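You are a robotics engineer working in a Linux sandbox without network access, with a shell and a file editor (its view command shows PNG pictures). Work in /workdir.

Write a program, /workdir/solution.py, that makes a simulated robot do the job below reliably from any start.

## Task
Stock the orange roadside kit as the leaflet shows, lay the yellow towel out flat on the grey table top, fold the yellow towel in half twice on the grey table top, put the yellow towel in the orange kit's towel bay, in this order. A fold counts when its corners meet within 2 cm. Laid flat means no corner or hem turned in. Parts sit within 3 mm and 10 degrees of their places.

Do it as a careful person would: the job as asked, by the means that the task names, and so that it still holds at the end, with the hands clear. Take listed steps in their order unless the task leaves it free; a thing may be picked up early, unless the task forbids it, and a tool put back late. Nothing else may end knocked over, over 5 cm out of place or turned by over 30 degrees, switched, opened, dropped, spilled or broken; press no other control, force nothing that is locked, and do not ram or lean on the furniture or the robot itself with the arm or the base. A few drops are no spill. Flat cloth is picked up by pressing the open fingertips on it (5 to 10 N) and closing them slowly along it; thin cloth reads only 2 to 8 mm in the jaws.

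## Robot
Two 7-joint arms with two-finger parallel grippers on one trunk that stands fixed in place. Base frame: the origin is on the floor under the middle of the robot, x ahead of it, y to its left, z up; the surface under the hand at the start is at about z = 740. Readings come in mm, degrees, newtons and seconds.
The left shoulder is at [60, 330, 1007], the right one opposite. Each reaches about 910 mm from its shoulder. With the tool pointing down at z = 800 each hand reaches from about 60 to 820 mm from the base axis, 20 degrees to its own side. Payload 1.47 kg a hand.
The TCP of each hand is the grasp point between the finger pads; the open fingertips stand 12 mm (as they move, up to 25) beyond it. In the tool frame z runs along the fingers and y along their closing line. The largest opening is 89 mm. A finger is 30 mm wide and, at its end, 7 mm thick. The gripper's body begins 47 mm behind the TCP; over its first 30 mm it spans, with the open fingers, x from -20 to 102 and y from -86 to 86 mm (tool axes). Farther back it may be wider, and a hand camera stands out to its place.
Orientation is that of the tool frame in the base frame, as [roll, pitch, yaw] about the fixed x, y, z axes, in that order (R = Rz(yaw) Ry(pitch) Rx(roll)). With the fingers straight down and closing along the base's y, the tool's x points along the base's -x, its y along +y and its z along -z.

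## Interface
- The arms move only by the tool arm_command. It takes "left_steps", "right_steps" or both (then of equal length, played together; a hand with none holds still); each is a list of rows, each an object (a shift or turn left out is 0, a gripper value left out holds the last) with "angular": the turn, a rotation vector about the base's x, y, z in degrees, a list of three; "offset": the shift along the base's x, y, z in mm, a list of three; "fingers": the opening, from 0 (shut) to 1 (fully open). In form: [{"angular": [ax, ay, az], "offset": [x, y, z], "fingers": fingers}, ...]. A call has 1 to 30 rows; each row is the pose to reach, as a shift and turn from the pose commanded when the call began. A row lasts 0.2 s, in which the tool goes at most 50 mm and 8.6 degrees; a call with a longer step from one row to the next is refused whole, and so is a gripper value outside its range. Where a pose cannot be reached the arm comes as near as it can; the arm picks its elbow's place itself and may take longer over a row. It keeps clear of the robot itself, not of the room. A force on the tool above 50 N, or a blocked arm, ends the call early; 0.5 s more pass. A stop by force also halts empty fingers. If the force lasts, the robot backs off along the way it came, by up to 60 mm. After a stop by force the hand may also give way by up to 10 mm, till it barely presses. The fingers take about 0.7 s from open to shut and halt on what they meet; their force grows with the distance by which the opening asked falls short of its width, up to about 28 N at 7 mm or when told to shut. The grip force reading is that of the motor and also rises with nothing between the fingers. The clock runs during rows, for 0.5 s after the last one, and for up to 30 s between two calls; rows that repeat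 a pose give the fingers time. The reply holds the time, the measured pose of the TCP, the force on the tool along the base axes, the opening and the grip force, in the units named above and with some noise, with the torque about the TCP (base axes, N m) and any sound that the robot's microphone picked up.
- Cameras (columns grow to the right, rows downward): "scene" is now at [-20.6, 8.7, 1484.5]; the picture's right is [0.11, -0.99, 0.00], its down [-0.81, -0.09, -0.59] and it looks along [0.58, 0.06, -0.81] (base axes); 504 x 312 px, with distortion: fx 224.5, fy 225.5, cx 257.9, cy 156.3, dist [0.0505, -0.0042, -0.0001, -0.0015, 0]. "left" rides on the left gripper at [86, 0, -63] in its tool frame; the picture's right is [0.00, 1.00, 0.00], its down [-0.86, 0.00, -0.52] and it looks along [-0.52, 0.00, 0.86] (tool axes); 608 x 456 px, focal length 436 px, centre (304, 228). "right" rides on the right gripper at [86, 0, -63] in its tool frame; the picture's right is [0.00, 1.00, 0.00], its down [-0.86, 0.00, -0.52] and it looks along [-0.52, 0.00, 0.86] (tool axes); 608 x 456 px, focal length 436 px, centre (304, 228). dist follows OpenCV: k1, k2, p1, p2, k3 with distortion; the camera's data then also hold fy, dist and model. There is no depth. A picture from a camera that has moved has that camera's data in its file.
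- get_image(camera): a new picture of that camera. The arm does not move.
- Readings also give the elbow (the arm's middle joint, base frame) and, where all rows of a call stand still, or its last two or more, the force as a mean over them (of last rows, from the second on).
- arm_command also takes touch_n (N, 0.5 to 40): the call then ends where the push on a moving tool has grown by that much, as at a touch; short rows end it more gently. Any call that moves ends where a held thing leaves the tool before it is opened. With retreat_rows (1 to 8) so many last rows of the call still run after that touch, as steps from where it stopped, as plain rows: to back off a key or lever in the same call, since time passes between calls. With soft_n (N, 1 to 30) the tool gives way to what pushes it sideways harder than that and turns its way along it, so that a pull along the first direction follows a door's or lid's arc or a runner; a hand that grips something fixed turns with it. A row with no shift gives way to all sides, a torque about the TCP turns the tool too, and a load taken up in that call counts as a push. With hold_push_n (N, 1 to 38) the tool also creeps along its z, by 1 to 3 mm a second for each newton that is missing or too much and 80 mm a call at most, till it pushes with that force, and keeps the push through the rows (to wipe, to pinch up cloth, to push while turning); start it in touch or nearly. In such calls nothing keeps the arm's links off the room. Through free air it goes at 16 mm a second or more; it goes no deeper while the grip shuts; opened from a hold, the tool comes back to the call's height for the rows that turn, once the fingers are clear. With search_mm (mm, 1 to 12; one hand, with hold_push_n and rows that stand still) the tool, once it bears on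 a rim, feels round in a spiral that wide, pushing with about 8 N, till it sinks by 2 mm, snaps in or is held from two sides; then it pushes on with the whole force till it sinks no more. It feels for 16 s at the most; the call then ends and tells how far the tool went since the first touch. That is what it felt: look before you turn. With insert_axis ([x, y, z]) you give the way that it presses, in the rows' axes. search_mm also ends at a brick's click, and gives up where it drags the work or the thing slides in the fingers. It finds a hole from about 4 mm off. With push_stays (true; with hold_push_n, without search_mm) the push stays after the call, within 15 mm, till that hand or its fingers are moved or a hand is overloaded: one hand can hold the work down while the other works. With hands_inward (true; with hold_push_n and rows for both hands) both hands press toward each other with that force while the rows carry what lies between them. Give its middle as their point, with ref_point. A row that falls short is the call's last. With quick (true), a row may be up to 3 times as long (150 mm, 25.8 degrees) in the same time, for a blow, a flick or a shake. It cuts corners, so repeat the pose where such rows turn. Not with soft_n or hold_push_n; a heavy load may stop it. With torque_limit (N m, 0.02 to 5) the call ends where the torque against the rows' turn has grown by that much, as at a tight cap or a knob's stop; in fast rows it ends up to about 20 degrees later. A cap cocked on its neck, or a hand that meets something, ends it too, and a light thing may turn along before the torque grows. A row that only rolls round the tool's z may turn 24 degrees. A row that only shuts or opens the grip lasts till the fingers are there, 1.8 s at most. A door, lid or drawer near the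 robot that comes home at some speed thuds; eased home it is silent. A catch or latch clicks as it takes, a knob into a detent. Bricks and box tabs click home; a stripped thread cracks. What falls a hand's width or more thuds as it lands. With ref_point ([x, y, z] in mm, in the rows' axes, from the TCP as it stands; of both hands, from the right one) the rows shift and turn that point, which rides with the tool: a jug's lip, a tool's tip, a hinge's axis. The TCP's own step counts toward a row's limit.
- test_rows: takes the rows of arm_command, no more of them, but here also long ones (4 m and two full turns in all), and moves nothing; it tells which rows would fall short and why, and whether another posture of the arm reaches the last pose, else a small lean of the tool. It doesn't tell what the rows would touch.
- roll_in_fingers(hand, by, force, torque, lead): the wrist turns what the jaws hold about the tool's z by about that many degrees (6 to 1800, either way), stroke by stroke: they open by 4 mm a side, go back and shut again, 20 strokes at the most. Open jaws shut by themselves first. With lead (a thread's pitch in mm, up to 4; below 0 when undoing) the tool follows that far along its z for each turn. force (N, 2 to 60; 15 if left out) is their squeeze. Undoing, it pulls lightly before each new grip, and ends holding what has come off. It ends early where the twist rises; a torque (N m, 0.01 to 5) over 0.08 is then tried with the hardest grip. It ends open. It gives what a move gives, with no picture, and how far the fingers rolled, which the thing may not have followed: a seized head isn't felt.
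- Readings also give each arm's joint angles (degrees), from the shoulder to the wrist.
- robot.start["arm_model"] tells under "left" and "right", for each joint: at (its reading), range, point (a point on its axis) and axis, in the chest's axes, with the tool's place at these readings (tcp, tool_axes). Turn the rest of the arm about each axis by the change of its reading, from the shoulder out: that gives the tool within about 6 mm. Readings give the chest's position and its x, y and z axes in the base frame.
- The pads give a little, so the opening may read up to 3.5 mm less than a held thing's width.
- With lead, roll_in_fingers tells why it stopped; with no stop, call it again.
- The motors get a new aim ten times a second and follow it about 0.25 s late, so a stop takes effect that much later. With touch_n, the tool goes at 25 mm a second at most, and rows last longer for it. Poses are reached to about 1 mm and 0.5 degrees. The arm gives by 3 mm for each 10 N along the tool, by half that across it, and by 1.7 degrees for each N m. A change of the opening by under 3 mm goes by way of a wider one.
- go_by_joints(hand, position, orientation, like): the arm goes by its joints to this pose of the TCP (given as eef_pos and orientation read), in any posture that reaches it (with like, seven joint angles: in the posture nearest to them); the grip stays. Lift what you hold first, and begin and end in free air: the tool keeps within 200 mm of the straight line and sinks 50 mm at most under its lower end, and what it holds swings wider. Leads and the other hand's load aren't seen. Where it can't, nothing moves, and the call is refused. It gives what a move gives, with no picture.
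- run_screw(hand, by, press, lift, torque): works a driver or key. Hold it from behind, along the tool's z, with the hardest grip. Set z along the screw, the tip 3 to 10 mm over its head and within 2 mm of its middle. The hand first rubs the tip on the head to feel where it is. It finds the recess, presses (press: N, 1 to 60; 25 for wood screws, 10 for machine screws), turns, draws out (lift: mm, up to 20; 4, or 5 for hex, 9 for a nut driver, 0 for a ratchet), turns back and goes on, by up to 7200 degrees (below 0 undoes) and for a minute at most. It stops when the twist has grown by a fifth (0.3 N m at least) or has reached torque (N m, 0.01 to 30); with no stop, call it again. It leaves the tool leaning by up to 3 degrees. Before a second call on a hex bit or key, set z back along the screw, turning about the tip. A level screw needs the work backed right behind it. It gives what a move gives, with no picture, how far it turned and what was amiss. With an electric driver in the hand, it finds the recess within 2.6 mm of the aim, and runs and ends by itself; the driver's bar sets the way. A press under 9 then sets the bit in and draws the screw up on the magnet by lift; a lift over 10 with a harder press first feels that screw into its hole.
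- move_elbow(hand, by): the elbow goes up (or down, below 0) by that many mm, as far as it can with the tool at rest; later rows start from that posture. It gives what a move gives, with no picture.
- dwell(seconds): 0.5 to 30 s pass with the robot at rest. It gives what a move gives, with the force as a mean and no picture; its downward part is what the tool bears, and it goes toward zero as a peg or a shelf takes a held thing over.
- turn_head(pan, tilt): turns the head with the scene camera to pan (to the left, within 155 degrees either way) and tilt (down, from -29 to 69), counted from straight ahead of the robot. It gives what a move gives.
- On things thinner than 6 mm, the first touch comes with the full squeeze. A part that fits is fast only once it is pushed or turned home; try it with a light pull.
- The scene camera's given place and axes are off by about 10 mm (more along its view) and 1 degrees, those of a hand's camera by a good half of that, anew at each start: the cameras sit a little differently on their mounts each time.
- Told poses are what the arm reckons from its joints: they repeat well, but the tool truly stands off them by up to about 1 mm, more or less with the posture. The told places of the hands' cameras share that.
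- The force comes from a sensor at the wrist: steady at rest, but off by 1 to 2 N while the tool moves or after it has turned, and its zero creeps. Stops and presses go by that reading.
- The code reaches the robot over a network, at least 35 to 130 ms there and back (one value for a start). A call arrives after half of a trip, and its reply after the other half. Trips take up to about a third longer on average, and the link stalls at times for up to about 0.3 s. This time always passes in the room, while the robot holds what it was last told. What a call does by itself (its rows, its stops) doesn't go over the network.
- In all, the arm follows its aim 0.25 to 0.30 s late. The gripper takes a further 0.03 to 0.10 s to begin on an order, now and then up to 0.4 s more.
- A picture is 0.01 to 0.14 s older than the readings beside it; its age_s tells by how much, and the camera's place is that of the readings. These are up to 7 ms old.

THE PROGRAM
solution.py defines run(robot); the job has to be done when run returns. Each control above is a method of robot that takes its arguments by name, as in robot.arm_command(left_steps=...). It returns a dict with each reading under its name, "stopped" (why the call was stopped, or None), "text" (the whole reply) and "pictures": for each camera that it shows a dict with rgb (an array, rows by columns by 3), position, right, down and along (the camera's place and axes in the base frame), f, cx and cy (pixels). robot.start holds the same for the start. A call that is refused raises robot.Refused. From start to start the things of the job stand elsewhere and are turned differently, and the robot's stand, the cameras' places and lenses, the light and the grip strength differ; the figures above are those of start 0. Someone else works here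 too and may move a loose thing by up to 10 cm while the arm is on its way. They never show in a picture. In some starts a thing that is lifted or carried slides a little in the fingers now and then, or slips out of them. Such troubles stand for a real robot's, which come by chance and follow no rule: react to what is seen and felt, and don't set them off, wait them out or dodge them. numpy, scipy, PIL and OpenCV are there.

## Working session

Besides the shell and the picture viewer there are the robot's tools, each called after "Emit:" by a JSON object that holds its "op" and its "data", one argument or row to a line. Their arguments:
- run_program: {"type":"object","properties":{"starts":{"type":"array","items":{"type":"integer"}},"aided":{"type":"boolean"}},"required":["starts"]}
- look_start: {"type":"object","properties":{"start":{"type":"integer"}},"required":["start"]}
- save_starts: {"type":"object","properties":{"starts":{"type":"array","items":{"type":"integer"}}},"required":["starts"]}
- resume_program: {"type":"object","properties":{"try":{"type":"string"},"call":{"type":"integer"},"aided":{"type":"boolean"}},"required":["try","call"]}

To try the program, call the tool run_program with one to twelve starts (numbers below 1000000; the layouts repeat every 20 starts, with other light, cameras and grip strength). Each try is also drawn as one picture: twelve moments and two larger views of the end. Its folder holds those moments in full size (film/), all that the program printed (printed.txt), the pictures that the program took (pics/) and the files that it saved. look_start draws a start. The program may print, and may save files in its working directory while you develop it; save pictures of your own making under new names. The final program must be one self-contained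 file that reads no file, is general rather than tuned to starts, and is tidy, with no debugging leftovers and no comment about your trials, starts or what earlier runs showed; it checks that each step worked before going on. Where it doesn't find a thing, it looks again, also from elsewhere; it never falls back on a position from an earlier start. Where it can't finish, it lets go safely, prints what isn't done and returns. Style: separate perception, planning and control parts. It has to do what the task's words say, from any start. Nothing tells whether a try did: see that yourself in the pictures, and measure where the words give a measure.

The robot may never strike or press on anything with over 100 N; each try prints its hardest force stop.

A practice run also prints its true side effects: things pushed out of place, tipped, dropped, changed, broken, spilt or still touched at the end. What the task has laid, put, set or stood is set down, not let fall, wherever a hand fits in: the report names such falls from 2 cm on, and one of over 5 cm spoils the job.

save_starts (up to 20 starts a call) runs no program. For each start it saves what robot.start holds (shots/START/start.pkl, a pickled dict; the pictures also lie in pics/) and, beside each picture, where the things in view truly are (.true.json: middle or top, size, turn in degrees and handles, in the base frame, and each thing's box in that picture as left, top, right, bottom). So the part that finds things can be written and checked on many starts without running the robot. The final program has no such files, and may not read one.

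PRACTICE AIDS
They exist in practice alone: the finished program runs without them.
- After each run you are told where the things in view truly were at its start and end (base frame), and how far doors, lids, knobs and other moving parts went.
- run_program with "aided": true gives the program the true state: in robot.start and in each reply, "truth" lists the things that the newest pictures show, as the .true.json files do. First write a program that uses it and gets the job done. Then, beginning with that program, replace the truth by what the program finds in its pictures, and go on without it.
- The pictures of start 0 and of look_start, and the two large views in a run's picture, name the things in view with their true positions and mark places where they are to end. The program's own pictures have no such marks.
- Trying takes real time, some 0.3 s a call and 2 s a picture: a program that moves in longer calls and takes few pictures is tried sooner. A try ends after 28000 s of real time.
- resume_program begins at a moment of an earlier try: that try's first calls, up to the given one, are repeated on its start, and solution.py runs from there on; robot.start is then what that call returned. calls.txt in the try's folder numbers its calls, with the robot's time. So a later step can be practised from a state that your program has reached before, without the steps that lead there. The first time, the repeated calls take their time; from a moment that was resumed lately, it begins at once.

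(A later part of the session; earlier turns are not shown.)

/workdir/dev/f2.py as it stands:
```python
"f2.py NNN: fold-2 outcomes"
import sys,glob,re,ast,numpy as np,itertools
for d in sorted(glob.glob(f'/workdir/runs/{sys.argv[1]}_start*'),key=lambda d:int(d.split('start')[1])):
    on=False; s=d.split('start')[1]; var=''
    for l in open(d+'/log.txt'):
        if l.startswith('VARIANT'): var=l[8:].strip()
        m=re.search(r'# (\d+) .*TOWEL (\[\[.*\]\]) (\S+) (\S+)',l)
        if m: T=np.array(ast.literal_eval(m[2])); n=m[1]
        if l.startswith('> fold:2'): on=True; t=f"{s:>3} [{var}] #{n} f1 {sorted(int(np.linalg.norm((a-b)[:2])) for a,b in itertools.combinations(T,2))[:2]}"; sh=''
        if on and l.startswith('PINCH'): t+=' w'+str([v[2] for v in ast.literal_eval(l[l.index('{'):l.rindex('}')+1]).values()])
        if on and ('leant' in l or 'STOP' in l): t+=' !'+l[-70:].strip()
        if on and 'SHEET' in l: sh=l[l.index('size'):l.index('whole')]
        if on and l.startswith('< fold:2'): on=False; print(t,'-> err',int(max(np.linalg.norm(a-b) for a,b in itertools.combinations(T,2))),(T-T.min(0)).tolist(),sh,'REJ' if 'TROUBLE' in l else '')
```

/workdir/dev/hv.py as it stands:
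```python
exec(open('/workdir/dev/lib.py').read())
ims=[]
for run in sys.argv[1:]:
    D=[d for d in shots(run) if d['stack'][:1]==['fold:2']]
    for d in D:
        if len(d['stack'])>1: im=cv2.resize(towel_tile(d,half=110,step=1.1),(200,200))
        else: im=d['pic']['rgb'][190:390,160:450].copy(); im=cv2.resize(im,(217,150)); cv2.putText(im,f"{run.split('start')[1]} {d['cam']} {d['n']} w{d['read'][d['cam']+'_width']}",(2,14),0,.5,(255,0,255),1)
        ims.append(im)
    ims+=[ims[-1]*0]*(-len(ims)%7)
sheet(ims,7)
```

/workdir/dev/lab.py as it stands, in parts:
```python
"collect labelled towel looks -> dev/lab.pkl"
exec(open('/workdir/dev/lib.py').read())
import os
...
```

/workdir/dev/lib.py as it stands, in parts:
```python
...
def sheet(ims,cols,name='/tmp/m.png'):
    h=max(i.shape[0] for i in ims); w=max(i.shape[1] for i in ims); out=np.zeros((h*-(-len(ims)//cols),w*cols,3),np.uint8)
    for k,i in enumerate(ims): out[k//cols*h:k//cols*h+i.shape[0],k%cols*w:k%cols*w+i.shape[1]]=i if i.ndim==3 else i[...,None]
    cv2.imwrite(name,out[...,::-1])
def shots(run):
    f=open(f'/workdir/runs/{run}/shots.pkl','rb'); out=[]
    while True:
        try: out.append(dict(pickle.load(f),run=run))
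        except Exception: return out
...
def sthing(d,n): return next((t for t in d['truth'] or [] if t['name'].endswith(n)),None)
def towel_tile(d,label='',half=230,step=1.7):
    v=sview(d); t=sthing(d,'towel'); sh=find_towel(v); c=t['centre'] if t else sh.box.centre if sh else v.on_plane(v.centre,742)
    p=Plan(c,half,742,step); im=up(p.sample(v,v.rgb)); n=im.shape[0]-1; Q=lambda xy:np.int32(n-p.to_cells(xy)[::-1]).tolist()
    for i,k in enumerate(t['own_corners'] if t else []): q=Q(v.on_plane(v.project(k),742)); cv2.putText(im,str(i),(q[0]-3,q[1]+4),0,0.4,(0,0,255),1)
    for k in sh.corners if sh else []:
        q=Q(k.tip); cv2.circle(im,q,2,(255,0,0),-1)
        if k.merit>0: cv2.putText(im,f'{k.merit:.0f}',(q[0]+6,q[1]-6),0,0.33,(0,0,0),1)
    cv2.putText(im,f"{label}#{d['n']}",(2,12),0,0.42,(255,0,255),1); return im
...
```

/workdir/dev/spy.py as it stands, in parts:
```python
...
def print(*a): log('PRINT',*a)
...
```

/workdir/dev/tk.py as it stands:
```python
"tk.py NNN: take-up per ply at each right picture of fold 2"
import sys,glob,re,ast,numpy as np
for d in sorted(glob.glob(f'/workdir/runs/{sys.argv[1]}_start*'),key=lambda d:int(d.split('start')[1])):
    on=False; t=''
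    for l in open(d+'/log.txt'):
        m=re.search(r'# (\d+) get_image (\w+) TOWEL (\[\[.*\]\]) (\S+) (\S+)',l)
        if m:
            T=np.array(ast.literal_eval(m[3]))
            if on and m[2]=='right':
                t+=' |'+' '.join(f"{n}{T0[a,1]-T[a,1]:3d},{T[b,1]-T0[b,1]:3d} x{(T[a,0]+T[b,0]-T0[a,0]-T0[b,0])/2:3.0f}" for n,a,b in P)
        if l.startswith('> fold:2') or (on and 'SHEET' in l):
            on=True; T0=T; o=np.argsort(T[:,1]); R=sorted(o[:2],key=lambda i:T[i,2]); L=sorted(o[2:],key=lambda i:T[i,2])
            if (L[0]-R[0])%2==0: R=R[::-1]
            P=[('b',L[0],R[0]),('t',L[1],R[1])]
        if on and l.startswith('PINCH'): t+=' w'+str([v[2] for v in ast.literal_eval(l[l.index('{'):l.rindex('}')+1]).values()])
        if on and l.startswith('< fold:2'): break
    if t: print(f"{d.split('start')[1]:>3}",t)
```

Emit:
{"op": "run_program", "data": {
  "starts": [6,26,46,66,10,30,50,70,15,35,55,75],
  "aided": true
}}

```text
start 6: the program ran to its end; ended at 387 s after 223 calls; force stops 0; side effects: none; picture: runs/055_start6/film.png
truly, at the start (base frame, mm): green grease pot middle [456.0, -196.0, 767.0], turned 120.0 degrees; red tape roll middle [792.0, -237.0, 749.0], turned 77.0 degrees; spare wheel bearing middle [727.0, -320.0, 750.0], turned -34.0 degrees; yellow paste bottle middle [445.0, -412.0, 774.0], turned 178.0 degrees; gold wheel nut middle [516.0, -391.0, 755.0], turned 69.0 degrees; gold wheel nut middle [371.0, -321.0, 764.0], turned -61.0 degrees; gold wheel nut middle [675.0, -130.0, 755.0], turned 51.0 degrees; blue penlight middle [690.0, -398.0, 778.0], turned 30.0 degrees; yellow towel middle [468.0, 3.0, 755.0], its own corners [[546.0, 80.0, 741.0], [539.0, -78.0, 741.0], [451.0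, -109.0, 741.0], [393.0, 37.0, 742.0]], 37% lying open; grey table top top [670.0, 45.0, 740.0], turned -90.0 degrees; orange kit's towel bay top [457.0, 355.0, 744.0], turned -90.0 degrees; orange kit tray middle [522.0, 355.0, 750.0], turned -90.0 degrees; roadside kit leaflet middle [841.0, 95.0, 873.0], turned -89.0 degrees
truly, at the end (base frame, mm): green grease pot middle [456.0, -196.0, 767.0], turned 120.0 degrees; red tape roll middle [792.0, -237.0, 749.0], turned 77.0 degrees; spare wheel bearing middle [727.0, -320.0, 750.0], turned -34.0 degrees; yellow paste bottle middle [445.0, -412.0, 774.0], turned 178.0 degrees; gold wheel nut middle [516.0, -391.0, 755.0], turned 69.0 degrees; gold wheel nut middle [371.0, -321.0, 764.0], turned -61.0 degrees; gold wheel nut middle [675.0, -130.0, 755.0], turned 51.0 degrees; blue penlight middle [690.0, -398.0, 778.0], turned 30.0 degrees; yellow towel middle [495.0, 40.0, 742.0], its own corners [[428.0, 189.0, 742.0], [426.0, 186.0, 741.0], [431.0, -111.0, 741.0], [427.0, -104.0, 741.0]], 51% lying open; grey table top top [670.0, 45.0, 740.0], turned -90.0 degrees; orange kit's towel bay top [457.0, 355.0, 744.0], turned -90.0 degrees; spares board middle [510.0, -255.0, 744.0], turned -90.0 degrees; orange kit tray middle [522.0, 355.0, 750.0], turned -90.0 degrees; roadside kit leaflet middle [841.0, 95.0, 873.0], turned -89.0 degrees

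start 26: the program ran to its end; ended at 386 s after 254 calls; force stops 0; side effects: rk towel is still touched; picture: runs/055_start26/film.png
truly, at the start (base frame, mm): green grease pot middle [456.0, -196.0, 767.0], turned 120.0 degrees; red tape roll middle [792.0, -237.0, 749.0], turned 77.0 degrees; spare wheel bearing middle [727.0, -320.0, 750.0], turned -34.0 degrees; yellow paste bottle middle [445.0, -412.0, 774.0], turned 178.0 degrees; gold wheel nut middle [516.0, -391.0, 755.0], turned 69.0 degrees; gold wheel nut middle [371.0, -321.0, 764.0], turned -61.0 degrees; gold wheel nut middle [675.0, -130.0, 755.0], turned 51.0 degrees; blue penlight middle [690.0, -398.0, 778.0], turned 30.0 degrees; yellow towel middle [468.0, 3.0, 755.0], its own corners [[546.0, 80.0, 741.0], [539.0, -78.0, 741.0], [451.0, -109.0, 741.0], [393.0, 37.0, 742.0]], 37% lying open; grey table top top [670.0, 45.0, 740.0], turned -90.0 degrees; orange kit's towel bay top [457.0, 355.0, 744.0], turned -90.0 degrees; spares board middle [510.0, -255.0, 744.0], turned -90.0 degrees; orange kit tray middle [522.0, 355.0, 750.0], turned -90.0 degrees
truly, at the end (base frame, mm): green grease pot middle [456.0, -196.0, 767.0], turned 120.0 degrees; red tape roll middle [792.0, -237.0, 749.0], turned 77.0 degrees; spare wheel bearing middle [727.0, -320.0, 750.0], turned -34.0 degrees; yellow paste bottle middle [445.0, -412.0, 774.0], turned 178.0 degrees; gold wheel nut middle [516.0, -391.0, 755.0], turned 69.0 degrees; gold wheel nut middle [371.0, -321.0, 764.0], turned -61.0 degrees; gold wheel nut middle [675.0, -130.0, 755.0], turned 51.0 degrees; blue penlight middle [690.0, -398.0, 778.0], turned 30.0 degrees; yellow towel middle [595.0, 115.0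, 746.0], its own corners [[576.0, 16.0, 741.0], [556.0, 23.0, 741.0], [567.0, 47.0, 746.0], [586.0, 20.0, 742.0]], 26% lying open; grey table top top [670.0, 45.0, 740.0], turned -90.0 degrees; orange kit's towel bay top [457.0, 355.0, 744.0], turned -90.0 degrees; orange kit tray middle [522.0, 355.0, 750.0], turned -90.0 degrees; roadside kit leaflet middle [841.0, 95.0, 873.0], turned -89.0 degrees; spares board middle [510.0, -255.0, 744.0], turned -90.0 degrees

start 46: the program ran to its end; ended at 386 s after 224 calls; force stops 0; side effects: none; picture: runs/055_start46/film.png
truly, at the start (base frame, mm): green grease pot middle [456.0, -196.0, 767.0], turned 120.0 degrees; red tape roll middle [792.0, -237.0, 749.0], turned 77.0 degrees; spare wheel bearing middle [727.0, -320.0, 750.0], turned -34.0 degrees; yellow paste bottle middle [445.0, -412.0, 774.0], turned 178.0 degrees; gold wheel nut middle [516.0, -391.0, 755.0], turned 69.0 degrees; gold wheel nut middle [371.0, -321.0, 764.0], turned -61.0 degrees; gold wheel nut middle [675.0, -130.0, 755.0], turned 51.0 degrees; blue penlight middle [690.0, -398.0, 778.0], turned 30.0 degrees; yellow towel middle [468.0, 3.0, 755.0], its own corners [[546.0, 80.0, 741.0], [539.0, -78.0, 741.0], [451.0, -109.0, 741.0], [393.0, 37.0, 742.0]], 37% lying open; grey table top top [670.0, 45.0, 740.0], turned -90.0 degrees; orange kit's towel bay top [457.0, 355.0, 744.0], turned -90.0 degrees; spares board middle [510.0, -255.0, 744.0], turned -90.0 degrees; orange kit tray middle [522.0, 355.0, 750.0], turned -90.0 degrees
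truly, at the end (base frame, mm): green grease pot middle [456.0, -196.0, 767.0], turned 120.0 degrees; red tape roll middle [792.0, -237.0, 749.0], turned 77.0 degrees; spare wheel bearing middle [727.0, -320.0, 750.0], turned -34.0 degrees; yellow paste bottle middle [445.0, -412.0, 774.0], turned 178.0 degrees; gold wheel nut middle [516.0, -391.0, 755.0], turned 69.0 degrees; gold wheel nut middle [371.0, -321.0, 764.0], turned -61.0 degrees; gold wheel nut middle [675.0, -130.0, 755.0], turned 51.0 degrees; blue penlight middle [690.0, -398.0, 778.0], turned 30.0 degrees; yellow towel middle [422.0, 6.0, 744.0], its own corners [[353.0, -70.0, 741.0], [345.0, -44.0, 741.0], [346.0, -49.0, 743.0], [358.0, -72.0, 742.0]], 28% lying open; grey table top top [670.0, 45.0, 740.0], turned -90.0 degrees; orange kit's towel bay top [457.0, 355.0, 744.0], turned -90.0 degrees; spares board middle [510.0, -255.0, 744.0], turned -90.0 degrees

start 66: the program ran to its end; ended at 385 s after 245 calls; force stops 0; side effects: none; picture: runs/055_start66/film.png
truly, at the start (base frame, mm): green grease pot middle [456.0, -196.0, 767.0], turned 120.0 degrees; red tape roll middle [792.0, -237.0, 749.0], turned 77.0 degrees; spare wheel bearing middle [727.0, -320.0, 750.0], turned -34.0 degrees; yellow paste bottle middle [445.0, -412.0, 774.0], turned 178.0 degrees; gold wheel nut middle [516.0, -391.0, 755.0], turned 69.0 degrees; gold wheel nut middle [371.0, -321.0, 764.0], turned -61.0 degrees; gold wheel nut middle [675.0, -130.0, 755.0], turned 51.0 degrees; blue penlight middle [690.0, -398.0, 778.0], turned 30.0 degrees; yellow towel middle [468.0, 3.0, 755.0], its own corners [[546.0, 80.0, 741.0], [539.0, -78.0, 741.0], [451.0, -109.0,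 741.0], [393.0, 37.0, 742.0]], 37% lying open; grey table top top [670.0, 45.0, 740.0], turned -90.0 degrees; orange kit's towel bay top [457.0, 355.0, 744.0], turned -90.0 degrees; orange kit tray middle [522.0, 355.0, 750.0], turned -90.0 degrees
truly, at the end (base frame, mm): green grease pot middle [456.0, -196.0, 767.0], turned 120.0 degrees; red tape roll middle [792.0, -237.0, 749.0], turned 77.0 degrees; spare wheel bearing middle [727.0, -320.0, 750.0], turned -34.0 degrees; yellow paste bottle middle [445.0, -412.0, 774.0], turned 178.0 degrees; gold wheel nut middle [516.0, -391.0, 755.0], turned 69.0 degrees; gold wheel nut middle [371.0, -321.0, 764.0], turned -61.0 degrees; gold wheel nut middle [675.0, -130.0, 755.0], turned 51.0 degrees; blue penlight middle [690.0, -398.0, 778.0], turned 30.0 degrees; yellow towel middle [535.0, 40.0, 743.0], its own corners [[477.0, 194.0, 741.0], [467.0, 179.0, 742.0], [457.0, -96.0, 742.0], [460.0, -101.0, 741.0]], 52% lying open; grey table top top [670.0, 45.0, 740.0], turned -90.0 degrees; orange kit's towel bay top [457.0, 355.0, 744.0], turned -90.0 degrees; roadside kit leaflet middle [841.0, 95.0, 873.0], turned -89.0 degrees; spares board middle [510.0, -255.0, 744.0], turned -90.0 degrees; orange kit tray middle [522.0, 355.0, 750.0], turned -90.0 degrees

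start 10: the program ran to its end; ended at 386 s after 238 calls; force stops 0; side effects: rk towel is still touched; picture: runs/055_start10/film.png
truly, at the start (base frame, mm): green grease pot middle [312.0, -256.0, 764.0], turned -8.0 degrees; red tape roll middle [522.0, -519.0, 749.0], turned 96.0 degrees; spare wheel bearing middle [620.0, -326.0, 756.0], turned -131.0 degrees; yellow paste bottle middle [604.0, -496.0, 774.0], turned 63.0 degrees; gold wheel nut middle [419.0, -475.0, 755.0], turned -121.0 degrees; gold wheel nut middle [431.0, -364.0, 764.0], turned -80.0 degrees; gold wheel nut middle [641.0, -217.0, 755.0], turned -47.0 degrees; blue penlight middle [371.0, -519.0, 778.0], turned 18.0 degrees; yellow towel middle [486.0, -63.0, 754.0], its own corners [[509.0, 43.0, 741.0], [605.0, -84.0, 741.0], [531.0, -170.0, 741.0], [427.0, -82.0, 741.0]], 38% lying open; grey table top top [620.0, -55.0, 740.0], turned -90.0 degrees; orange kit's towel bay top [407.0, 255.0, 744.0], turned -90.0 degrees; spares board middle [460.0, -355.0, 744.0], turned -90.0 degrees; orange kit tray middle [472.0, 255.0, 750.0], turned -90.0 degrees; roadside kit leaflet middle [781.0, -172.0, 873.0], turned -89.0 degrees
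truly, at the end (base frame, mm): green grease pot middle [312.0, -256.0, 764.0], turned -8.0 degrees; spare wheel bearing middle [620.0, -326.0, 756.0], turned -131.0 degrees; yellow paste bottle middle [604.0, -496.0, 774.0], turned 63.0 degrees; gold wheel nut middle [431.0, -364.0, 764.0], turned -80.0 degrees; gold wheel nut middle [641.0, -217.0, 755.0], turned -47.0 degrees; blue penlight middle [371.0, -519.0, 778.0], turned 18.0 degrees; yellow towel middle [380.0, -154.0, 751.0], its own corners [[352.0, -228.0, 742.0], [417.0, -216.0, 747.0], [424.0, -232.0, 741.0], [375.0, -237.0, 758.0]], 23% lying open; grey table top top [620.0, -55.0, 740.0], turned -90.0 degrees; orange kit's towel bay top [407.0, 255.0, 744.0], turned -90.0 degrees; spares board middle [460.0, -355.0, 744.0], turned -90.0 degrees; orange kit tray middle [472.0, 255.0, 750.0], turned -90.0 degrees; roadside kit leaflet middle [781.0, -172.0, 873.0], turned -89.0 degrees

start 30: the program ran to its end; ended at 386 s after 217 calls; force stops 0; side effects: rk towel is still touched; picture: runs/055_start30/film.png
truly, at the start (base frame, mm): green grease pot middle [312.0, -256.0, 764.0], turned -8.0 degrees; red tape roll middle [522.0, -519.0, 749.0], turned 96.0 degrees; spare wheel bearing middle [620.0, -326.0, 756.0], turned -131.0 degrees; yellow paste bottle middle [604.0, -496.0, 774.0], turned 63.0 degrees; gold wheel nut middle [419.0, -475.0, 755.0], turned -121.0 degrees; gold wheel nut middle [431.0, -364.0, 764.0], turned -80.0 degrees; gold wheel nut middle [641.0, -217.0, 755.0], turned -47.0 degrees; blue penlight middle [371.0, -519.0, 778.0], turned 18.0 degrees; yellow towel middle [486.0, -63.0, 754.0], its own corners [[509.0, 43.0, 741.0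], [605.0, -84.0, 741.0], [531.0, -170.0, 741.0], [427.0, -82.0, 741.0]], 38% lying open; grey table top top [620.0, -55.0, 740.0], turned -90.0 degrees; orange kit's towel bay top [407.0, 255.0, 744.0], turned -90.0 degrees; orange kit tray middle [472.0, 255.0, 750.0], turned -90.0 degrees; spares board middle [460.0, -355.0, 744.0], turned -90.0 degrees
truly, at the end (base frame, mm): green grease pot middle [312.0, -256.0, 764.0], turned -8.0 degrees; red tape roll middle [522.0, -519.0, 749.0], turned 96.0 degrees; spare wheel bearing middle [620.0, -326.0, 756.0], turned -131.0 degrees; yellow paste bottle middle [604.0, -496.0, 774.0], turned 63.0 degrees; gold wheel nut middle [419.0, -475.0, 755.0], turned -121.0 degrees; gold wheel nut middle [431.0, -364.0, 764.0], turned -80.0 degrees; gold wheel nut middle [641.0, -217.0, 755.0], turned -47.0 degrees; blue penlight middle [371.0, -519.0, 778.0], turned 18.0 degrees; yellow towel middle [486.0, -72.0, 742.0], its own corners [[353.0, -225.0, 741.0], [622.0, -211.0, 744.0], [618.0, 80.0, 742.0], [354.0, 67.0, 750.0]], 93% lying open; grey table top top [620.0, -55.0, 740.0], turned -90.0 degrees; orange kit's towel bay top [407.0, 255.0, 744.0], turned -90.0 degrees; spares board middle [460.0, -355.0, 744.0], turned -90.0 degrees; orange kit tray middle [472.0, 255.0, 750.0], turned -90.0 degrees; roadside kit leaflet middle [781.0, -172.0, 873.0], turned -89.0 degrees

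start 50: the program ran to its end; ended at 385 s after 253 calls; force stops 0; side effects: none; picture: runs/055_start50/film.png
truly, at the start (base frame, mm): green grease pot middle [312.0, -256.0, 764.0], turned -8.0 degrees; red tape roll middle [522.0, -519.0, 749.0], turned 96.0 degrees; spare wheel bearing middle [620.0, -326.0, 756.0], turned -131.0 degrees; yellow paste bottle middle [604.0, -496.0, 774.0], turned 63.0 degrees; gold wheel nut middle [419.0, -475.0, 755.0], turned -121.0 degrees; gold wheel nut middle [431.0, -364.0, 764.0], turned -80.0 degrees; gold wheel nut middle [641.0, -217.0, 755.0], turned -47.0 degrees; blue penlight middle [371.0, -519.0, 778.0], turned 18.0 degrees; yellow towel middle [486.0, -63.0, 754.0], its own corners [[509.0, 43.0, 741.0], [605.0, -84.0, 741.0], [531.0, -170.0, 741.0], [427.0, -82.0, 741.0]], 38% lying open; grey table top top [620.0, -55.0, 740.0], turned -90.0 degrees; orange kit's towel bay top [407.0, 255.0, 744.0], turned -90.0 degrees; spares board middle [460.0, -355.0, 744.0], turned -90.0 degrees; roadside kit leaflet middle [781.0, -172.0, 873.0], turned -89.0 degrees; orange kit tray middle [472.0, 255.0, 750.0], turned -90.0 degrees
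truly, at the end (base frame, mm): green grease pot middle [312.0, -256.0, 764.0], turned -8.0 degrees; red tape roll middle [522.0, -519.0, 749.0], turned 96.0 degrees; spare wheel bearing middle [620.0, -326.0, 756.0], turned -131.0 degrees; yellow paste bottle middle [604.0, -496.0, 774.0], turned 63.0 degrees; gold wheel nut middle [419.0, -475.0, 755.0], turned -121.0 degrees; gold wheel nut middle [431.0, -364.0, 764.0], turned -80.0 degrees; gold wheel nut middle [641.0, -217.0, 755.0], turned -47.0 degrees; blue penlight middle [371.0, -519.0, 778.0], turned 18.0 degrees; yellow towel middle [485.0, -53.0, 742.0], its own corners [[426.0, 98.0, 742.0], [403.0, -188.0, 742.0], [406.0, -199.0, 741.0], [427.0, 98.0, 741.0]], 52% lying open; grey table top top [620.0, -55.0, 740.0], turned -90.0 degrees; orange kit's towel bay top [407.0, 255.0, 744.0], turned -90.0 degrees; spares board middle [460.0, -355.0, 744.0], turned -90.0 degrees

start 70: the program ran to its end; ended at 386 s after 237 calls; force stops 0; side effects: rk towel is still touched; picture: runs/055_start70/film.png
truly, at the start (base frame, mm): green grease pot middle [312.0, -256.0, 764.0], turned -8.0 degrees; red tape roll middle [522.0, -519.0, 749.0], turned 96.0 degrees; spare wheel bearing middle [620.0, -326.0, 756.0], turned -131.0 degrees; yellow paste bottle middle [604.0, -496.0, 774.0], turned 63.0 degrees; gold wheel nut middle [419.0, -475.0, 755.0], turned -121.0 degrees; gold wheel nut middle [431.0, -364.0, 764.0], turned -80.0 degrees; gold wheel nut middle [641.0, -217.0, 755.0], turned -47.0 degrees; blue penlight middle [371.0, -519.0, 778.0], turned 18.0 degrees; yellow towel middle [486.0, -63.0, 754.0], its own corners [[509.0, 43.0, 741.0], [605.0, -84.0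, 741.0], [531.0, -170.0, 741.0], [427.0, -82.0, 741.0]], 38% lying open; grey table top top [620.0, -55.0, 740.0], turned -90.0 degrees; orange kit's towel bay top [407.0, 255.0, 744.0], turned -90.0 degrees; spares board middle [460.0, -355.0, 744.0], turned -90.0 degrees; orange kit tray middle [472.0, 255.0, 750.0], turned -90.0 degrees; roadside kit leaflet middle [781.0, -172.0, 873.0], turned -89.0 degrees
truly, at the end (base frame, mm): green grease pot middle [312.0, -256.0, 764.0], turned -8.0 degrees; red tape roll middle [522.0, -519.0, 749.0], turned 96.0 degrees; spare wheel bearing middle [620.0, -326.0, 756.0], turned -131.0 degrees; yellow paste bottle middle [604.0, -496.0, 774.0], turned 63.0 degrees; gold wheel nut middle [419.0, -475.0, 755.0], turned -121.0 degrees; gold wheel nut middle [431.0, -364.0, 764.0], turned -80.0 degrees; gold wheel nut middle [641.0, -217.0, 755.0], turned -47.0 degrees; blue penlight middle [371.0, -519.0, 778.0], turned 18.0 degrees; yellow towel middle [538.0, 23.0, 751.0], its own corners [[448.0, -36.0, 741.0], [524.0, -67.0, 743.0], [530.0, -71.0, 742.0], [528.0, -67.0, 741.0]], 24% lying open; grey table top top [620.0, -55.0, 740.0], turned -90.0 degrees; orange kit's towel bay top [407.0, 255.0, 744.0], turned -90.0 degrees; orange kit tray middle [472.0, 255.0, 750.0], turned -90.0 degrees; roadside kit leaflet middle [781.0, -172.0, 873.0], turned -89.0 degrees; spares board middle [460.0, -355.0, 744.0], turned -90.0 degrees

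start 15: the program ran to its end; ended at 387 s after 214 calls; force stops 0; side effects: none; picture: runs/055_start15/film.png
truly, at the start (base frame, mm): green grease pot middle [728.0, -286.0, 758.0], turned 99.0 degrees; red tape roll middle [436.0, -338.0, 758.0], turned 113.0 degrees; spare wheel bearing middle [600.0, -206.0, 750.0], turned -63.0 degrees; yellow paste bottle middle [257.0, -499.0, 774.0], turned -3.0 degrees; gold wheel nut middle [327.0, -320.0, 764.0], turned 64.0 degrees; gold wheel nut middle [317.0, -477.0, 755.0], turned 76.0 degrees; gold wheel nut middle [218.0, -292.0, 750.0], turned 104.0 degrees; blue penlight middle [432.0, -247.0, 787.0], turned -47.0 degrees; yellow towel middle [436.0, -56.0, 754.0], its own corners [[478.0, 52.0, 741.0], [542.0, -93.0, 741.0], [471.0, -147.0, 741.0], [361.0, -81.0, 741.0]], 37% lying open; grey table top top [570.0, -55.0, 740.0], turned -90.0 degrees; orange kit's towel bay top [357.0, 255.0, 744.0], turned -90.0 degrees; spares board middle [397.0, -319.0, 744.0], turned -97.0 degrees; orange kit tray middle [422.0, 255.0, 750.0], turned -90.0 degrees; roadside kit leaflet middle [762.0, -8.0, 873.0], turned -93.0 degrees
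truly, at the end (base frame, mm): green grease pot middle [728.0, -286.0, 758.0], turned 99.0 degrees; red tape roll middle [436.0, -338.0, 758.0], turned 113.0 degrees; spare wheel bearing middle [600.0, -206.0, 750.0], turned -63.0 degrees; yellow paste bottle middle [257.0, -499.0, 774.0], turned -3.0 degrees; gold wheel nut middle [327.0, -320.0, 764.0], turned 64.0 degrees; gold wheel nut middle [317.0, -477.0, 755.0], turned 76.0 degrees; gold wheel nut middle [218.0, -292.0, 750.0], turned 104.0 degrees; blue penlight middle [432.0, -247.0, 787.0], turned -47.0 degrees; yellow towel middle [426.0, -39.0, 742.0], its own corners [[279.0, 109.0, 741.0], [280.0, -186.0, 741.0], [576.0, -182.0, 741.0], [576.0, 101.0, 741.0]], 96% lying open; grey table top top [570.0, -55.0, 740.0], turned -90.0 degrees; orange kit's towel bay top [357.0, 255.0, 744.0], turned -90.0 degrees; spares board middle [397.0, -319.0, 744.0], turned -97.0 degrees

start 35: the program ran to its end; ended at 386 s after 226 calls; force stops 0; side effects: rk towel is still touched; picture: runs/055_start35/film.png
truly, at the start (base frame, mm): green grease pot middle [728.0, -286.0, 758.0], turned 99.0 degrees; red tape roll middle [436.0, -338.0, 758.0], turned 113.0 degrees; spare wheel bearing middle [600.0, -206.0, 750.0], turned -63.0 degrees; gold wheel nut middle [327.0, -320.0, 764.0], turned 64.0 degrees; gold wheel nut middle [218.0, -292.0, 750.0], turned 104.0 degrees; blue penlight middle [432.0, -247.0, 787.0], turned -47.0 degrees; yellow towel middle [436.0, -56.0, 754.0], its own corners [[478.0, 51.0, 741.0], [542.0, -93.0, 741.0], [471.0, -147.0, 741.0], [361.0, -81.0, 741.0]], 37% lying open; grey table top top [570.0, -55.0, 740.0], turned -90.0 degrees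; orange kit's towel bay top [357.0, 255.0, 744.0], turned -90.0 degrees; spares board middle [396.0, -319.0, 744.0], turned -97.0 degrees; orange kit tray middle [422.0, 255.0, 750.0], turned -90.0 degrees; roadside kit leaflet middle [762.0, -8.0, 873.0], turned -93.0 degrees
truly, at the end (base frame, mm): green grease pot middle [728.0, -286.0, 758.0], turned 99.0 degrees; red tape roll middle [436.0, -338.0, 758.0], turned 113.0 degrees; spare wheel bearing middle [600.0, -206.0, 750.0], turned -63.0 degrees; gold wheel nut middle [327.0, -320.0, 764.0], turned 64.0 degrees; gold wheel nut middle [218.0, -292.0, 750.0], turned 104.0 degrees; blue penlight middle [432.0, -247.0, 787.0], turned -47.0 degrees; yellow towel middle [326.0, -76.0, 744.0], its own corners [[262.0, -149.0, 743.0], [261.0, -146.0, 742.0], [257.0, -141.0, 741.0], [260.0, -147.0, 745.0]], 27% lying open; grey table top top [570.0, -55.0, 740.0], turned -90.0 degrees; orange kit's towel bay top [357.0, 255.0, 744.0], turned -90.0 degrees; spares board middle [396.0, -319.0, 744.0], turned -97.0 degrees; orange kit tray middle [422.0, 255.0, 750.0], turned -90.0 degrees; roadside kit leaflet middle [762.0, -8.0, 873.0], turned -93.0 degrees

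start 55: the program ran to its end; ended at 387 s after 233 calls; force stops 0; side effects: none; picture: runs/055_start55/film.png
truly, at the start (base frame, mm): green grease pot middle [728.0, -286.0, 758.0], turned 99.0 degrees; red tape roll middle [436.0, -338.0, 758.0], turned 113.0 degrees; spare wheel bearing middle [600.0, -206.0, 750.0], turned -63.0 degrees; yellow paste bottle middle [257.0, -499.0, 774.0], turned -3.0 degrees; gold wheel nut middle [327.0, -320.0, 764.0], turned 64.0 degrees; gold wheel nut middle [317.0, -477.0, 755.0], turned 76.0 degrees; gold wheel nut middle [218.0, -292.0, 750.0], turned 104.0 degrees; blue penlight middle [432.0, -247.0, 787.0], turned -47.0 degrees; yellow towel middle [436.0, -56.0, 754.0], its own corners [[478.0, 52.0, 741.0], [542.0, -93.0, 741.0], [471.0, -147.0, 741.0], [361.0, -81.0, 741.0]], 37% lying open; grey table top top [570.0, -55.0, 740.0], turned -90.0 degrees; orange kit's towel bay top [357.0, 255.0, 744.0], turned -90.0 degrees; orange kit tray middle [422.0, 255.0, 750.0], turned -90.0 degrees; roadside kit leaflet middle [762.0, -8.0, 873.0], turned -93.0 degrees; spares board middle [397.0, -319.0, 744.0], turned -97.0 degrees
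truly, at the end (base frame, mm): green grease pot middle [728.0, -286.0, 758.0], turned 99.0 degrees; red tape roll middle [436.0, -338.0, 758.0], turned 113.0 degrees; spare wheel bearing middle [600.0, -206.0, 750.0], turned -63.0 degrees; yellow paste bottle middle [257.0, -499.0, 774.0], turned -3.0 degrees; gold wheel nut middle [327.0, -320.0, 764.0], turned 64.0 degrees; gold wheel nut middle [317.0, -477.0, 755.0], turned 76.0 degrees; gold wheel nut middle [218.0, -292.0, 750.0], turned 104.0 degrees; blue penlight middle [432.0, -247.0, 787.0], turned -47.0 degrees; yellow towel middle [440.0, -28.0, 741.0], its own corners [[296.0, 119.0, 741.0], [291.0, -171.0, 743.0], [586.0, -179.0, 741.0], [585.0, 115.0, 752.0]], 100% lying open; grey table top top [570.0, -55.0, 740.0], turned -90.0 degrees; orange kit's towel bay top [357.0, 255.0, 744.0], turned -90.0 degrees; orange kit tray middle [422.0, 255.0, 750.0], turned -90.0 degrees; roadside kit leaflet middle [762.0, -8.0, 873.0], turned -93.0 degrees; spares board middle [397.0, -319.0, 744.0], turned -97.0 degrees

start 75: the program ran to its end; ended at 386 s after 237 calls; force stops 0; side effects: rk towel is still touched; picture: runs/055_start75/film.png
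truly, at the start (base frame, mm): green grease pot middle [728.0, -286.0, 758.0], turned 99.0 degrees; red tape roll middle [436.0, -338.0, 758.0], turned 113.0 degrees; spare wheel bearing middle [600.0, -206.0, 750.0], turned -63.0 degrees; yellow paste bottle middle [257.0, -499.0, 774.0], turned -3.0 degrees; gold wheel nut middle [327.0, -320.0, 764.0], turned 64.0 degrees; gold wheel nut middle [317.0, -477.0, 755.0], turned 76.0 degrees; gold wheel nut middle [218.0, -292.0, 750.0], turned 104.0 degrees; blue penlight middle [432.0, -247.0, 787.0], turned -47.0 degrees; yellow towel middle [436.0, -56.0, 754.0], its own corners [[478.0, 52.0, 741.0], [542.0, -93.0, 741.0], [471.0, -147.0, 741.0], [361.0, -81.0, 741.0]], 37% lying open; grey table top top [570.0, -55.0, 740.0], turned -90.0 degrees; orange kit's towel bay top [357.0, 255.0, 744.0], turned -90.0 degrees; spares board middle [397.0, -319.0, 744.0], turned -97.0 degrees; orange kit tray middle [422.0, 255.0, 750.0], turned -90.0 degrees; roadside kit leaflet middle [762.0, -8.0, 873.0], turned -93.0 degrees
truly, at the end (base frame, mm): red tape roll middle [436.0, -338.0, 758.0], turned 113.0 degrees; spare wheel bearing middle [600.0, -206.0, 750.0], turned -63.0 degrees; gold wheel nut middle [327.0, -320.0, 764.0], turned 64.0 degrees; gold wheel nut middle [218.0, -292.0, 750.0], turned 104.0 degrees; blue penlight middle [432.0, -247.0, 787.0], turned -47.0 degrees; yellow towel middle [465.0, -132.0, 746.0], its own corners [[410.0, -214.0, 741.0], [380.0, -186.0, 741.0], [422.0, -210.0, 746.0], [425.0, -211.0, 743.0]], 25% lying open; grey table top top [570.0, -55.0, 740.0], turned -90.0 degrees; orange kit's towel bay top [357.0, 255.0, 744.0], turned -90.0 degrees; spares board middle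 [397.0, -319.0, 744.0], turned -97.0 degrees; roadside kit leaflet middle [762.0, -8.0, 873.0], turned -93.0 degrees; orange kit tray middle [422.0, 255.0, 750.0], turned -90.0 degrees
```

```bash
cd /workdir; python3 dev/f2.py 055 | cut -c1-230; python3 dev/cl.py 055 | cut -c1-260; cat > dev/wv.py <<'E'
"wv.py NNN: right-hand views along fold 2"
exec(open('/workdir/dev/lib.py').read())
ims=[]
for run in sorted(glob.glob(f'/workdir/runs/{sys.argv[1]}_start*'),key=lambda d:int(d.split('start')[1])):
    run=run.split('/')[-1]
    D=[d for d in shots(run) if d['stack'][:1]==['fold:2']]
    e=[i for i,d in enumerate(D) if len(d['stack'])>1 and i>7 and all(len(x['stack'])==1 for x in D[i-8:i])]
    if not e: continue
    D=D[e[0]-9:e[0]+1]
    for d in [D[i] for i in (0,1,2,3,4,5,6,9)]:
        if len(d['stack'])>1: im=cv2.resize(towel_tile(d,half=110,step=1.1),(150,150))
        else: im=d['pic']['rgb'][130:400,110:500].copy(); im=cv2.resize(im,(217,150)); cv2.putText(im,f"{run.split('start')[1]} {d['n']} w{d['read'][d['cam']+'_width']}",(2,14),0,.5,(255,0,255),1)
        ims.append(im)
    d=D[3]; t=sthing(d,'towel')
    if t: print(run,np.int32(np.array(t['own_corners'])-d['read']['right_eef_pos']).tolist())
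sheet(ims,8)
E
python3 dev/wv.py 055
```

```text
 10 [180] #137 f1 [3, 4] w[3.3, 5.2] -> err 37 [[29, 20, 0], [0, 26, 0], [16, 0, 0], [28, 1, 0]] size[157.7 159. ] share 0.277 over 8.9 gaps[12.1 16.9  9.6 14.5]  REJ
 26 [155] #138 f1 [2, 3] w[3.5, 7.7] -> err 10 [[2, 3, 0], [0, 10, 0], [4, 7, 4], [4, 0, 1]] size[147.2 150.2] share 0.256 over 1.7 gaps[2.9 0.7 4.4 0.8]  
 35 [155] #167 f1 [3, 6] w[3.9, 7.0] -> err 9 [[5, 0, 2], [5, 3, 0], [0, 8, 0], [4, 2, 3]] size[147.4 152.2] share 0.259 over 1.4 gaps[4.3 2.  3.1 1.3]  
 70 [155] #139 f1 [2, 3] w[3.6, 7.1] -> err 10 [[0, 9, 0], [4, 3, 4], [5, 0, 1], [5, 2, 0]] size[148.2 150.8] share 0.258 over 1.7 gaps[2.3 2.  3.  1.4]  
 75 [180] #171 f1 [2, 7] w[3.6, 7.1] -> err 13 [[5, 0, 1], [0, 12, 0], [3, 4, 4], [8, 1, 3]] size[146.6 150.6] share 0.256 over 2.1 gaps[2.5 0.1 3.3 1. ]  
6: V155 p52(r2.4) D p52(l2.8,r2.8) S253F p52(l2.4,r3.6) S258 W W p52(l2.4,r2.8) S252F p52(l2.4,r2.8) S261 FLAT@207 1.0 p50(l3.2,r2.4) [TIMEUP] 386.8s/1233
10: V180 p52(r3.3) STOP#60(stopped in row 3 (righ) D p52(l3.3,r3.0) S262F p52(l3.3,r2.2) S258 FLAT@117 1.0 p50(l3.0,r3.3) F1 [-2,3][-2,4] p39(l3.3,r5.2) F2 <38> dx29 dy26 dz0 [the corners of a fold do not meet] V180 p52(l4.8,r4.8) S128F p52(r3.7) [TIMEUP] 385.
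15: V180 p52(r3.2) D p52(l2.8,r3.2) S299F p52(l2.8,r2.8) S253 W W p52(l2.8,r3.2) S253F p52(l3.2,r2.8) S257 [TIMEUP] 386.7s/1272
26: V155 p52(r3.1) D p52(l2.8,r2.8) S243F p52(l2.4,r3.1) S255 FLAT@118 1.0 p50(l3.1,r2.8) F1 [1,2][3,1] p39(l3.5,r7.7) F2 <11> dx4 dy10 dz4 V180 p52(r6.6) D p52(l2.8) D [TIMEUP] 385.6s/1517
30: V180 p52(r2.9) D p52(l2.3,r2.3) S311F p52(l3.2,r3.2) S254 W W p52(l2.9,r3.2) S273F p52(l3.2,r2.3) S257 FLAT@209 0.98 [TIMEUP] 385.8s/1201
35: V155 p52(r3.1) D p52(l2.7,r2.7) S227F p52(l2.7,r3.5) S192 p52(l2.7,r2.7) S255 FLAT@149 1.0 p50(l2.7,r2.7) F1 [-6,0][-3,1] p39(l3.9,r7.0) F2 <10> dx5 dy8 dz3 V180 [TIMEUP] 386.0s/1528
46: V155 p52(r3.1) D p52(l2.9,r3.1) S249F p52(l3.1,r2.9) S260 FLAT@119 1.0 p50(l3.1,r2.9) F1 [-2,-2][-2,-3] p39(l2.4,r3.1)! p39(l3.1,r4.8) [TIMEUP] 385.5s/1295
50: V180 p52(r2.8) D p52(l2.4,r2.8) S259F p52(l2.8,r2.8) S256 FLAT@119 1.0 p50(l2.8,r2.8) F1 [-2,5][-2,3] p39(l3.1,r13.3)! p39(l2.8,r12.2)! p39(l2.8,r13.6)! [TIMEUP] 385.1s/1338
55: V180 p52(r2.9) D p52(l2.9,r3.6) S266F p52(l3.1,r3.1) S241 p52(l2.4,r2.9) S255 p52(l2.9,r3.1) S242 p52(l2.4,r3.1) S257F p52(l3.1,r2.4) S258 [TIMEUP] 386.6s/1424
66: V180 p52(r3.2) D p52(l3.2,r2.9) S254F p52(l2.4,r2.4) S260 FLAT@117 1.0 p50(l3.2,r3.2) F1 [-3,-2][-1,0] p39(l2.4,r2.4)! p39(l3.2,r13.1)! p39(l3.2,r12.5)! [TIMEUP] 385.4s/1361
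70: V155 p52(r2.4) D p52(l3.2,r2.7) S257F p52(l2.7,r2.7) S256 FLAT@121 0.99 p50(l2.7,r3.2) F1 [-1,3][-1,2] p39(l3.6,r7.1) F2 <10> dx5 dy9 dz4 V180 p52(r9.2) D p52(l6.5) [TIMEUP] 386.4s/1632
75: V180 p52(r3.1) D p52(l2.7,r12.0) S250F p52(l9.2,r3.1) S231 p52(l2.7,r2.3) S253 FLAT@149 1.0 p50(l3.1,r2.7) F1 [-3,-7][-2,-2] p39(l3.6,r7.1) F2 <14> dx8 dy12 dz4 V155 p52(r8.0) [TIMEUP] 385.5s/1433
055_start10 [[-2, 4, -151], [-29, -31, -130], [-19, -17, -156], [-13, -9, -156]]
055_start26 [[-17, 23, -154], [-18, 23, -151], [-17, 0, -150], [-15, 20, -153]]
055_start35 [[-13, 27, -150], [-14, 30, -151], [-19, 29, -148], [-18, 25, -147]]
055_start70 [[-19, 24, -150], [-16, -2, -153], [-13, 23, -153], [-12, 27, -153]]
055_start75 [[-12, 1, -160], [-13, 7, -153], [-15, -13, -152], [-6, -3, -157]]
```

View /tmp/m.png

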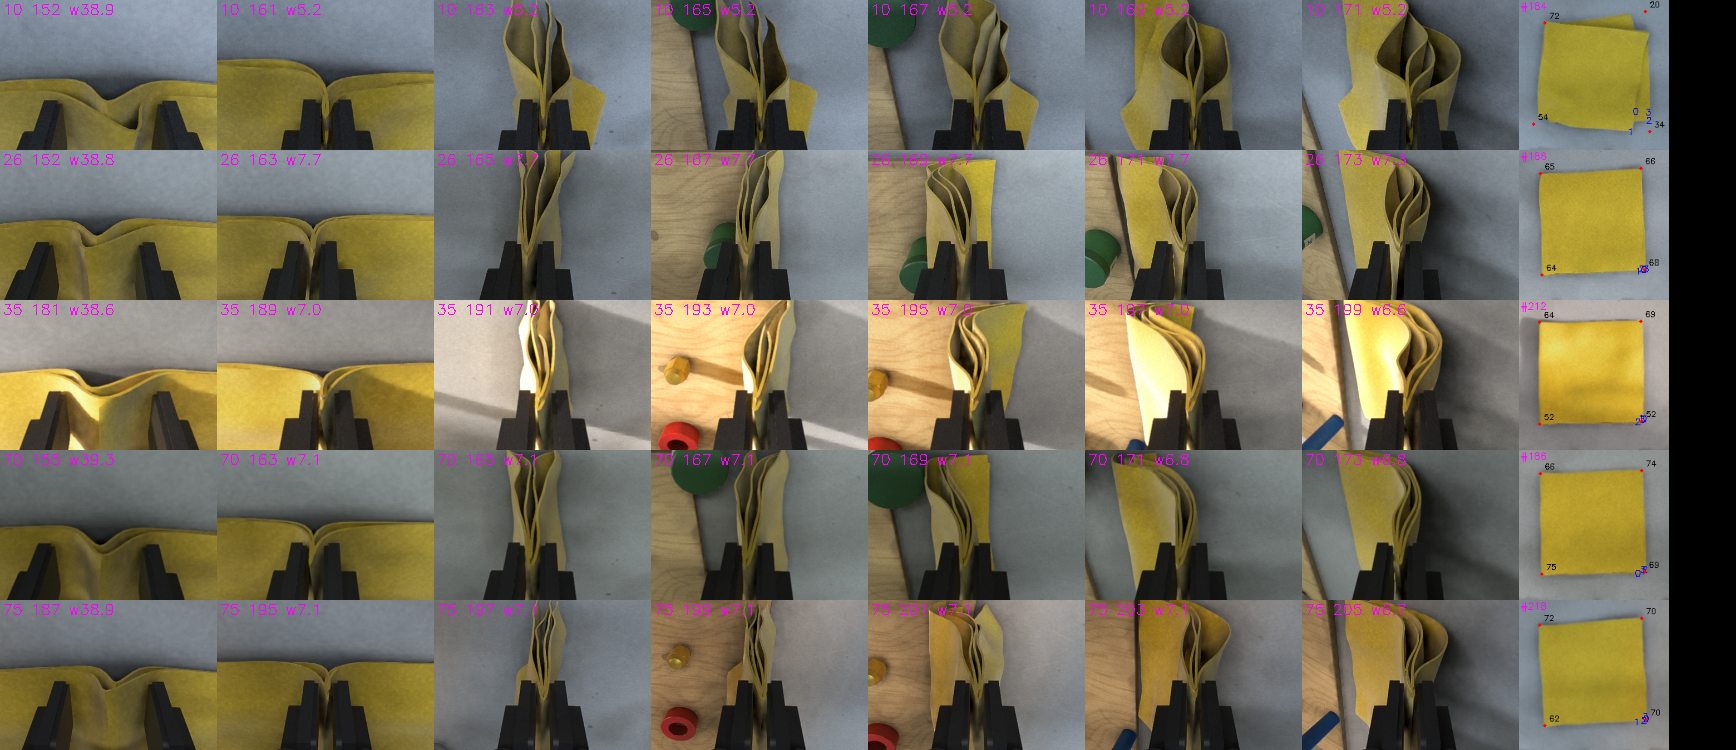

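```bash
cd /workdir && python3 dev/hv.py 055_start46 055_start50 055_start66; cp /tmp/m.png /tmp/m1.png; python3 dev/tk.py 055 | grep -E "^ *(46|50|66)"; python3 dev/sq.py 055_start6 055_start15 055_start30 055_start55 -f 80 -n 7 -c 7
```

```text
 46  |b  3,  7 x 26 t  4,  8 x 28 |b  2,  9 x 26 t 16, 24 x 18 w[2.4, 3.1] |b 10, 11 x 17 t 10, 10 x 18 |b 21, 26 x  8 t 31, 34 x  6 w[3.1, 4.8] |b138,140 x  8 t118,125 x  9 |b345,-48 x-92 t328,-90 x-94 |b347,-52 x-92 t316,-106 x-86 |b347,-49 x-94 t318,-59 x-97 |b320,-24 x-94 t286,-13 x-98 |b302, -5 x-94 t268,  6 x-97 |b265, 32 x-91 t232, 44 x-95
 50  |b 10, 15 x 22 t 12, 15 x 23 |b 18, 30 x 14 t 20, 34 x 14 w[3.1, 13.3] |b 10,  7 x 20 t 10,  6 x 20 |b 19, 23 x 11 t 18, 25 x 12 w[2.8, 12.2] |b 12,  7 x 20 t 11,  6 x 20 |b 21, 23 x 10 t 21, 22 x 11 w[2.8, 13.6]
 66  |b  4,  3 x 26 t  4,  5 x 28 |b  5,  7 x 25 t 20, 23 x 16 w[2.4, 2.4] |b 12,  8 x 17 t 12,  7 x 18 |b 22, 20 x 10 t 29, 18 x 10 w[3.2, 13.1] |b 10, 11 x 18 t 10, 11 x 18 |b 17, 24 x 11 t 21, 24 x 11 w[3.2, 12.5]
```

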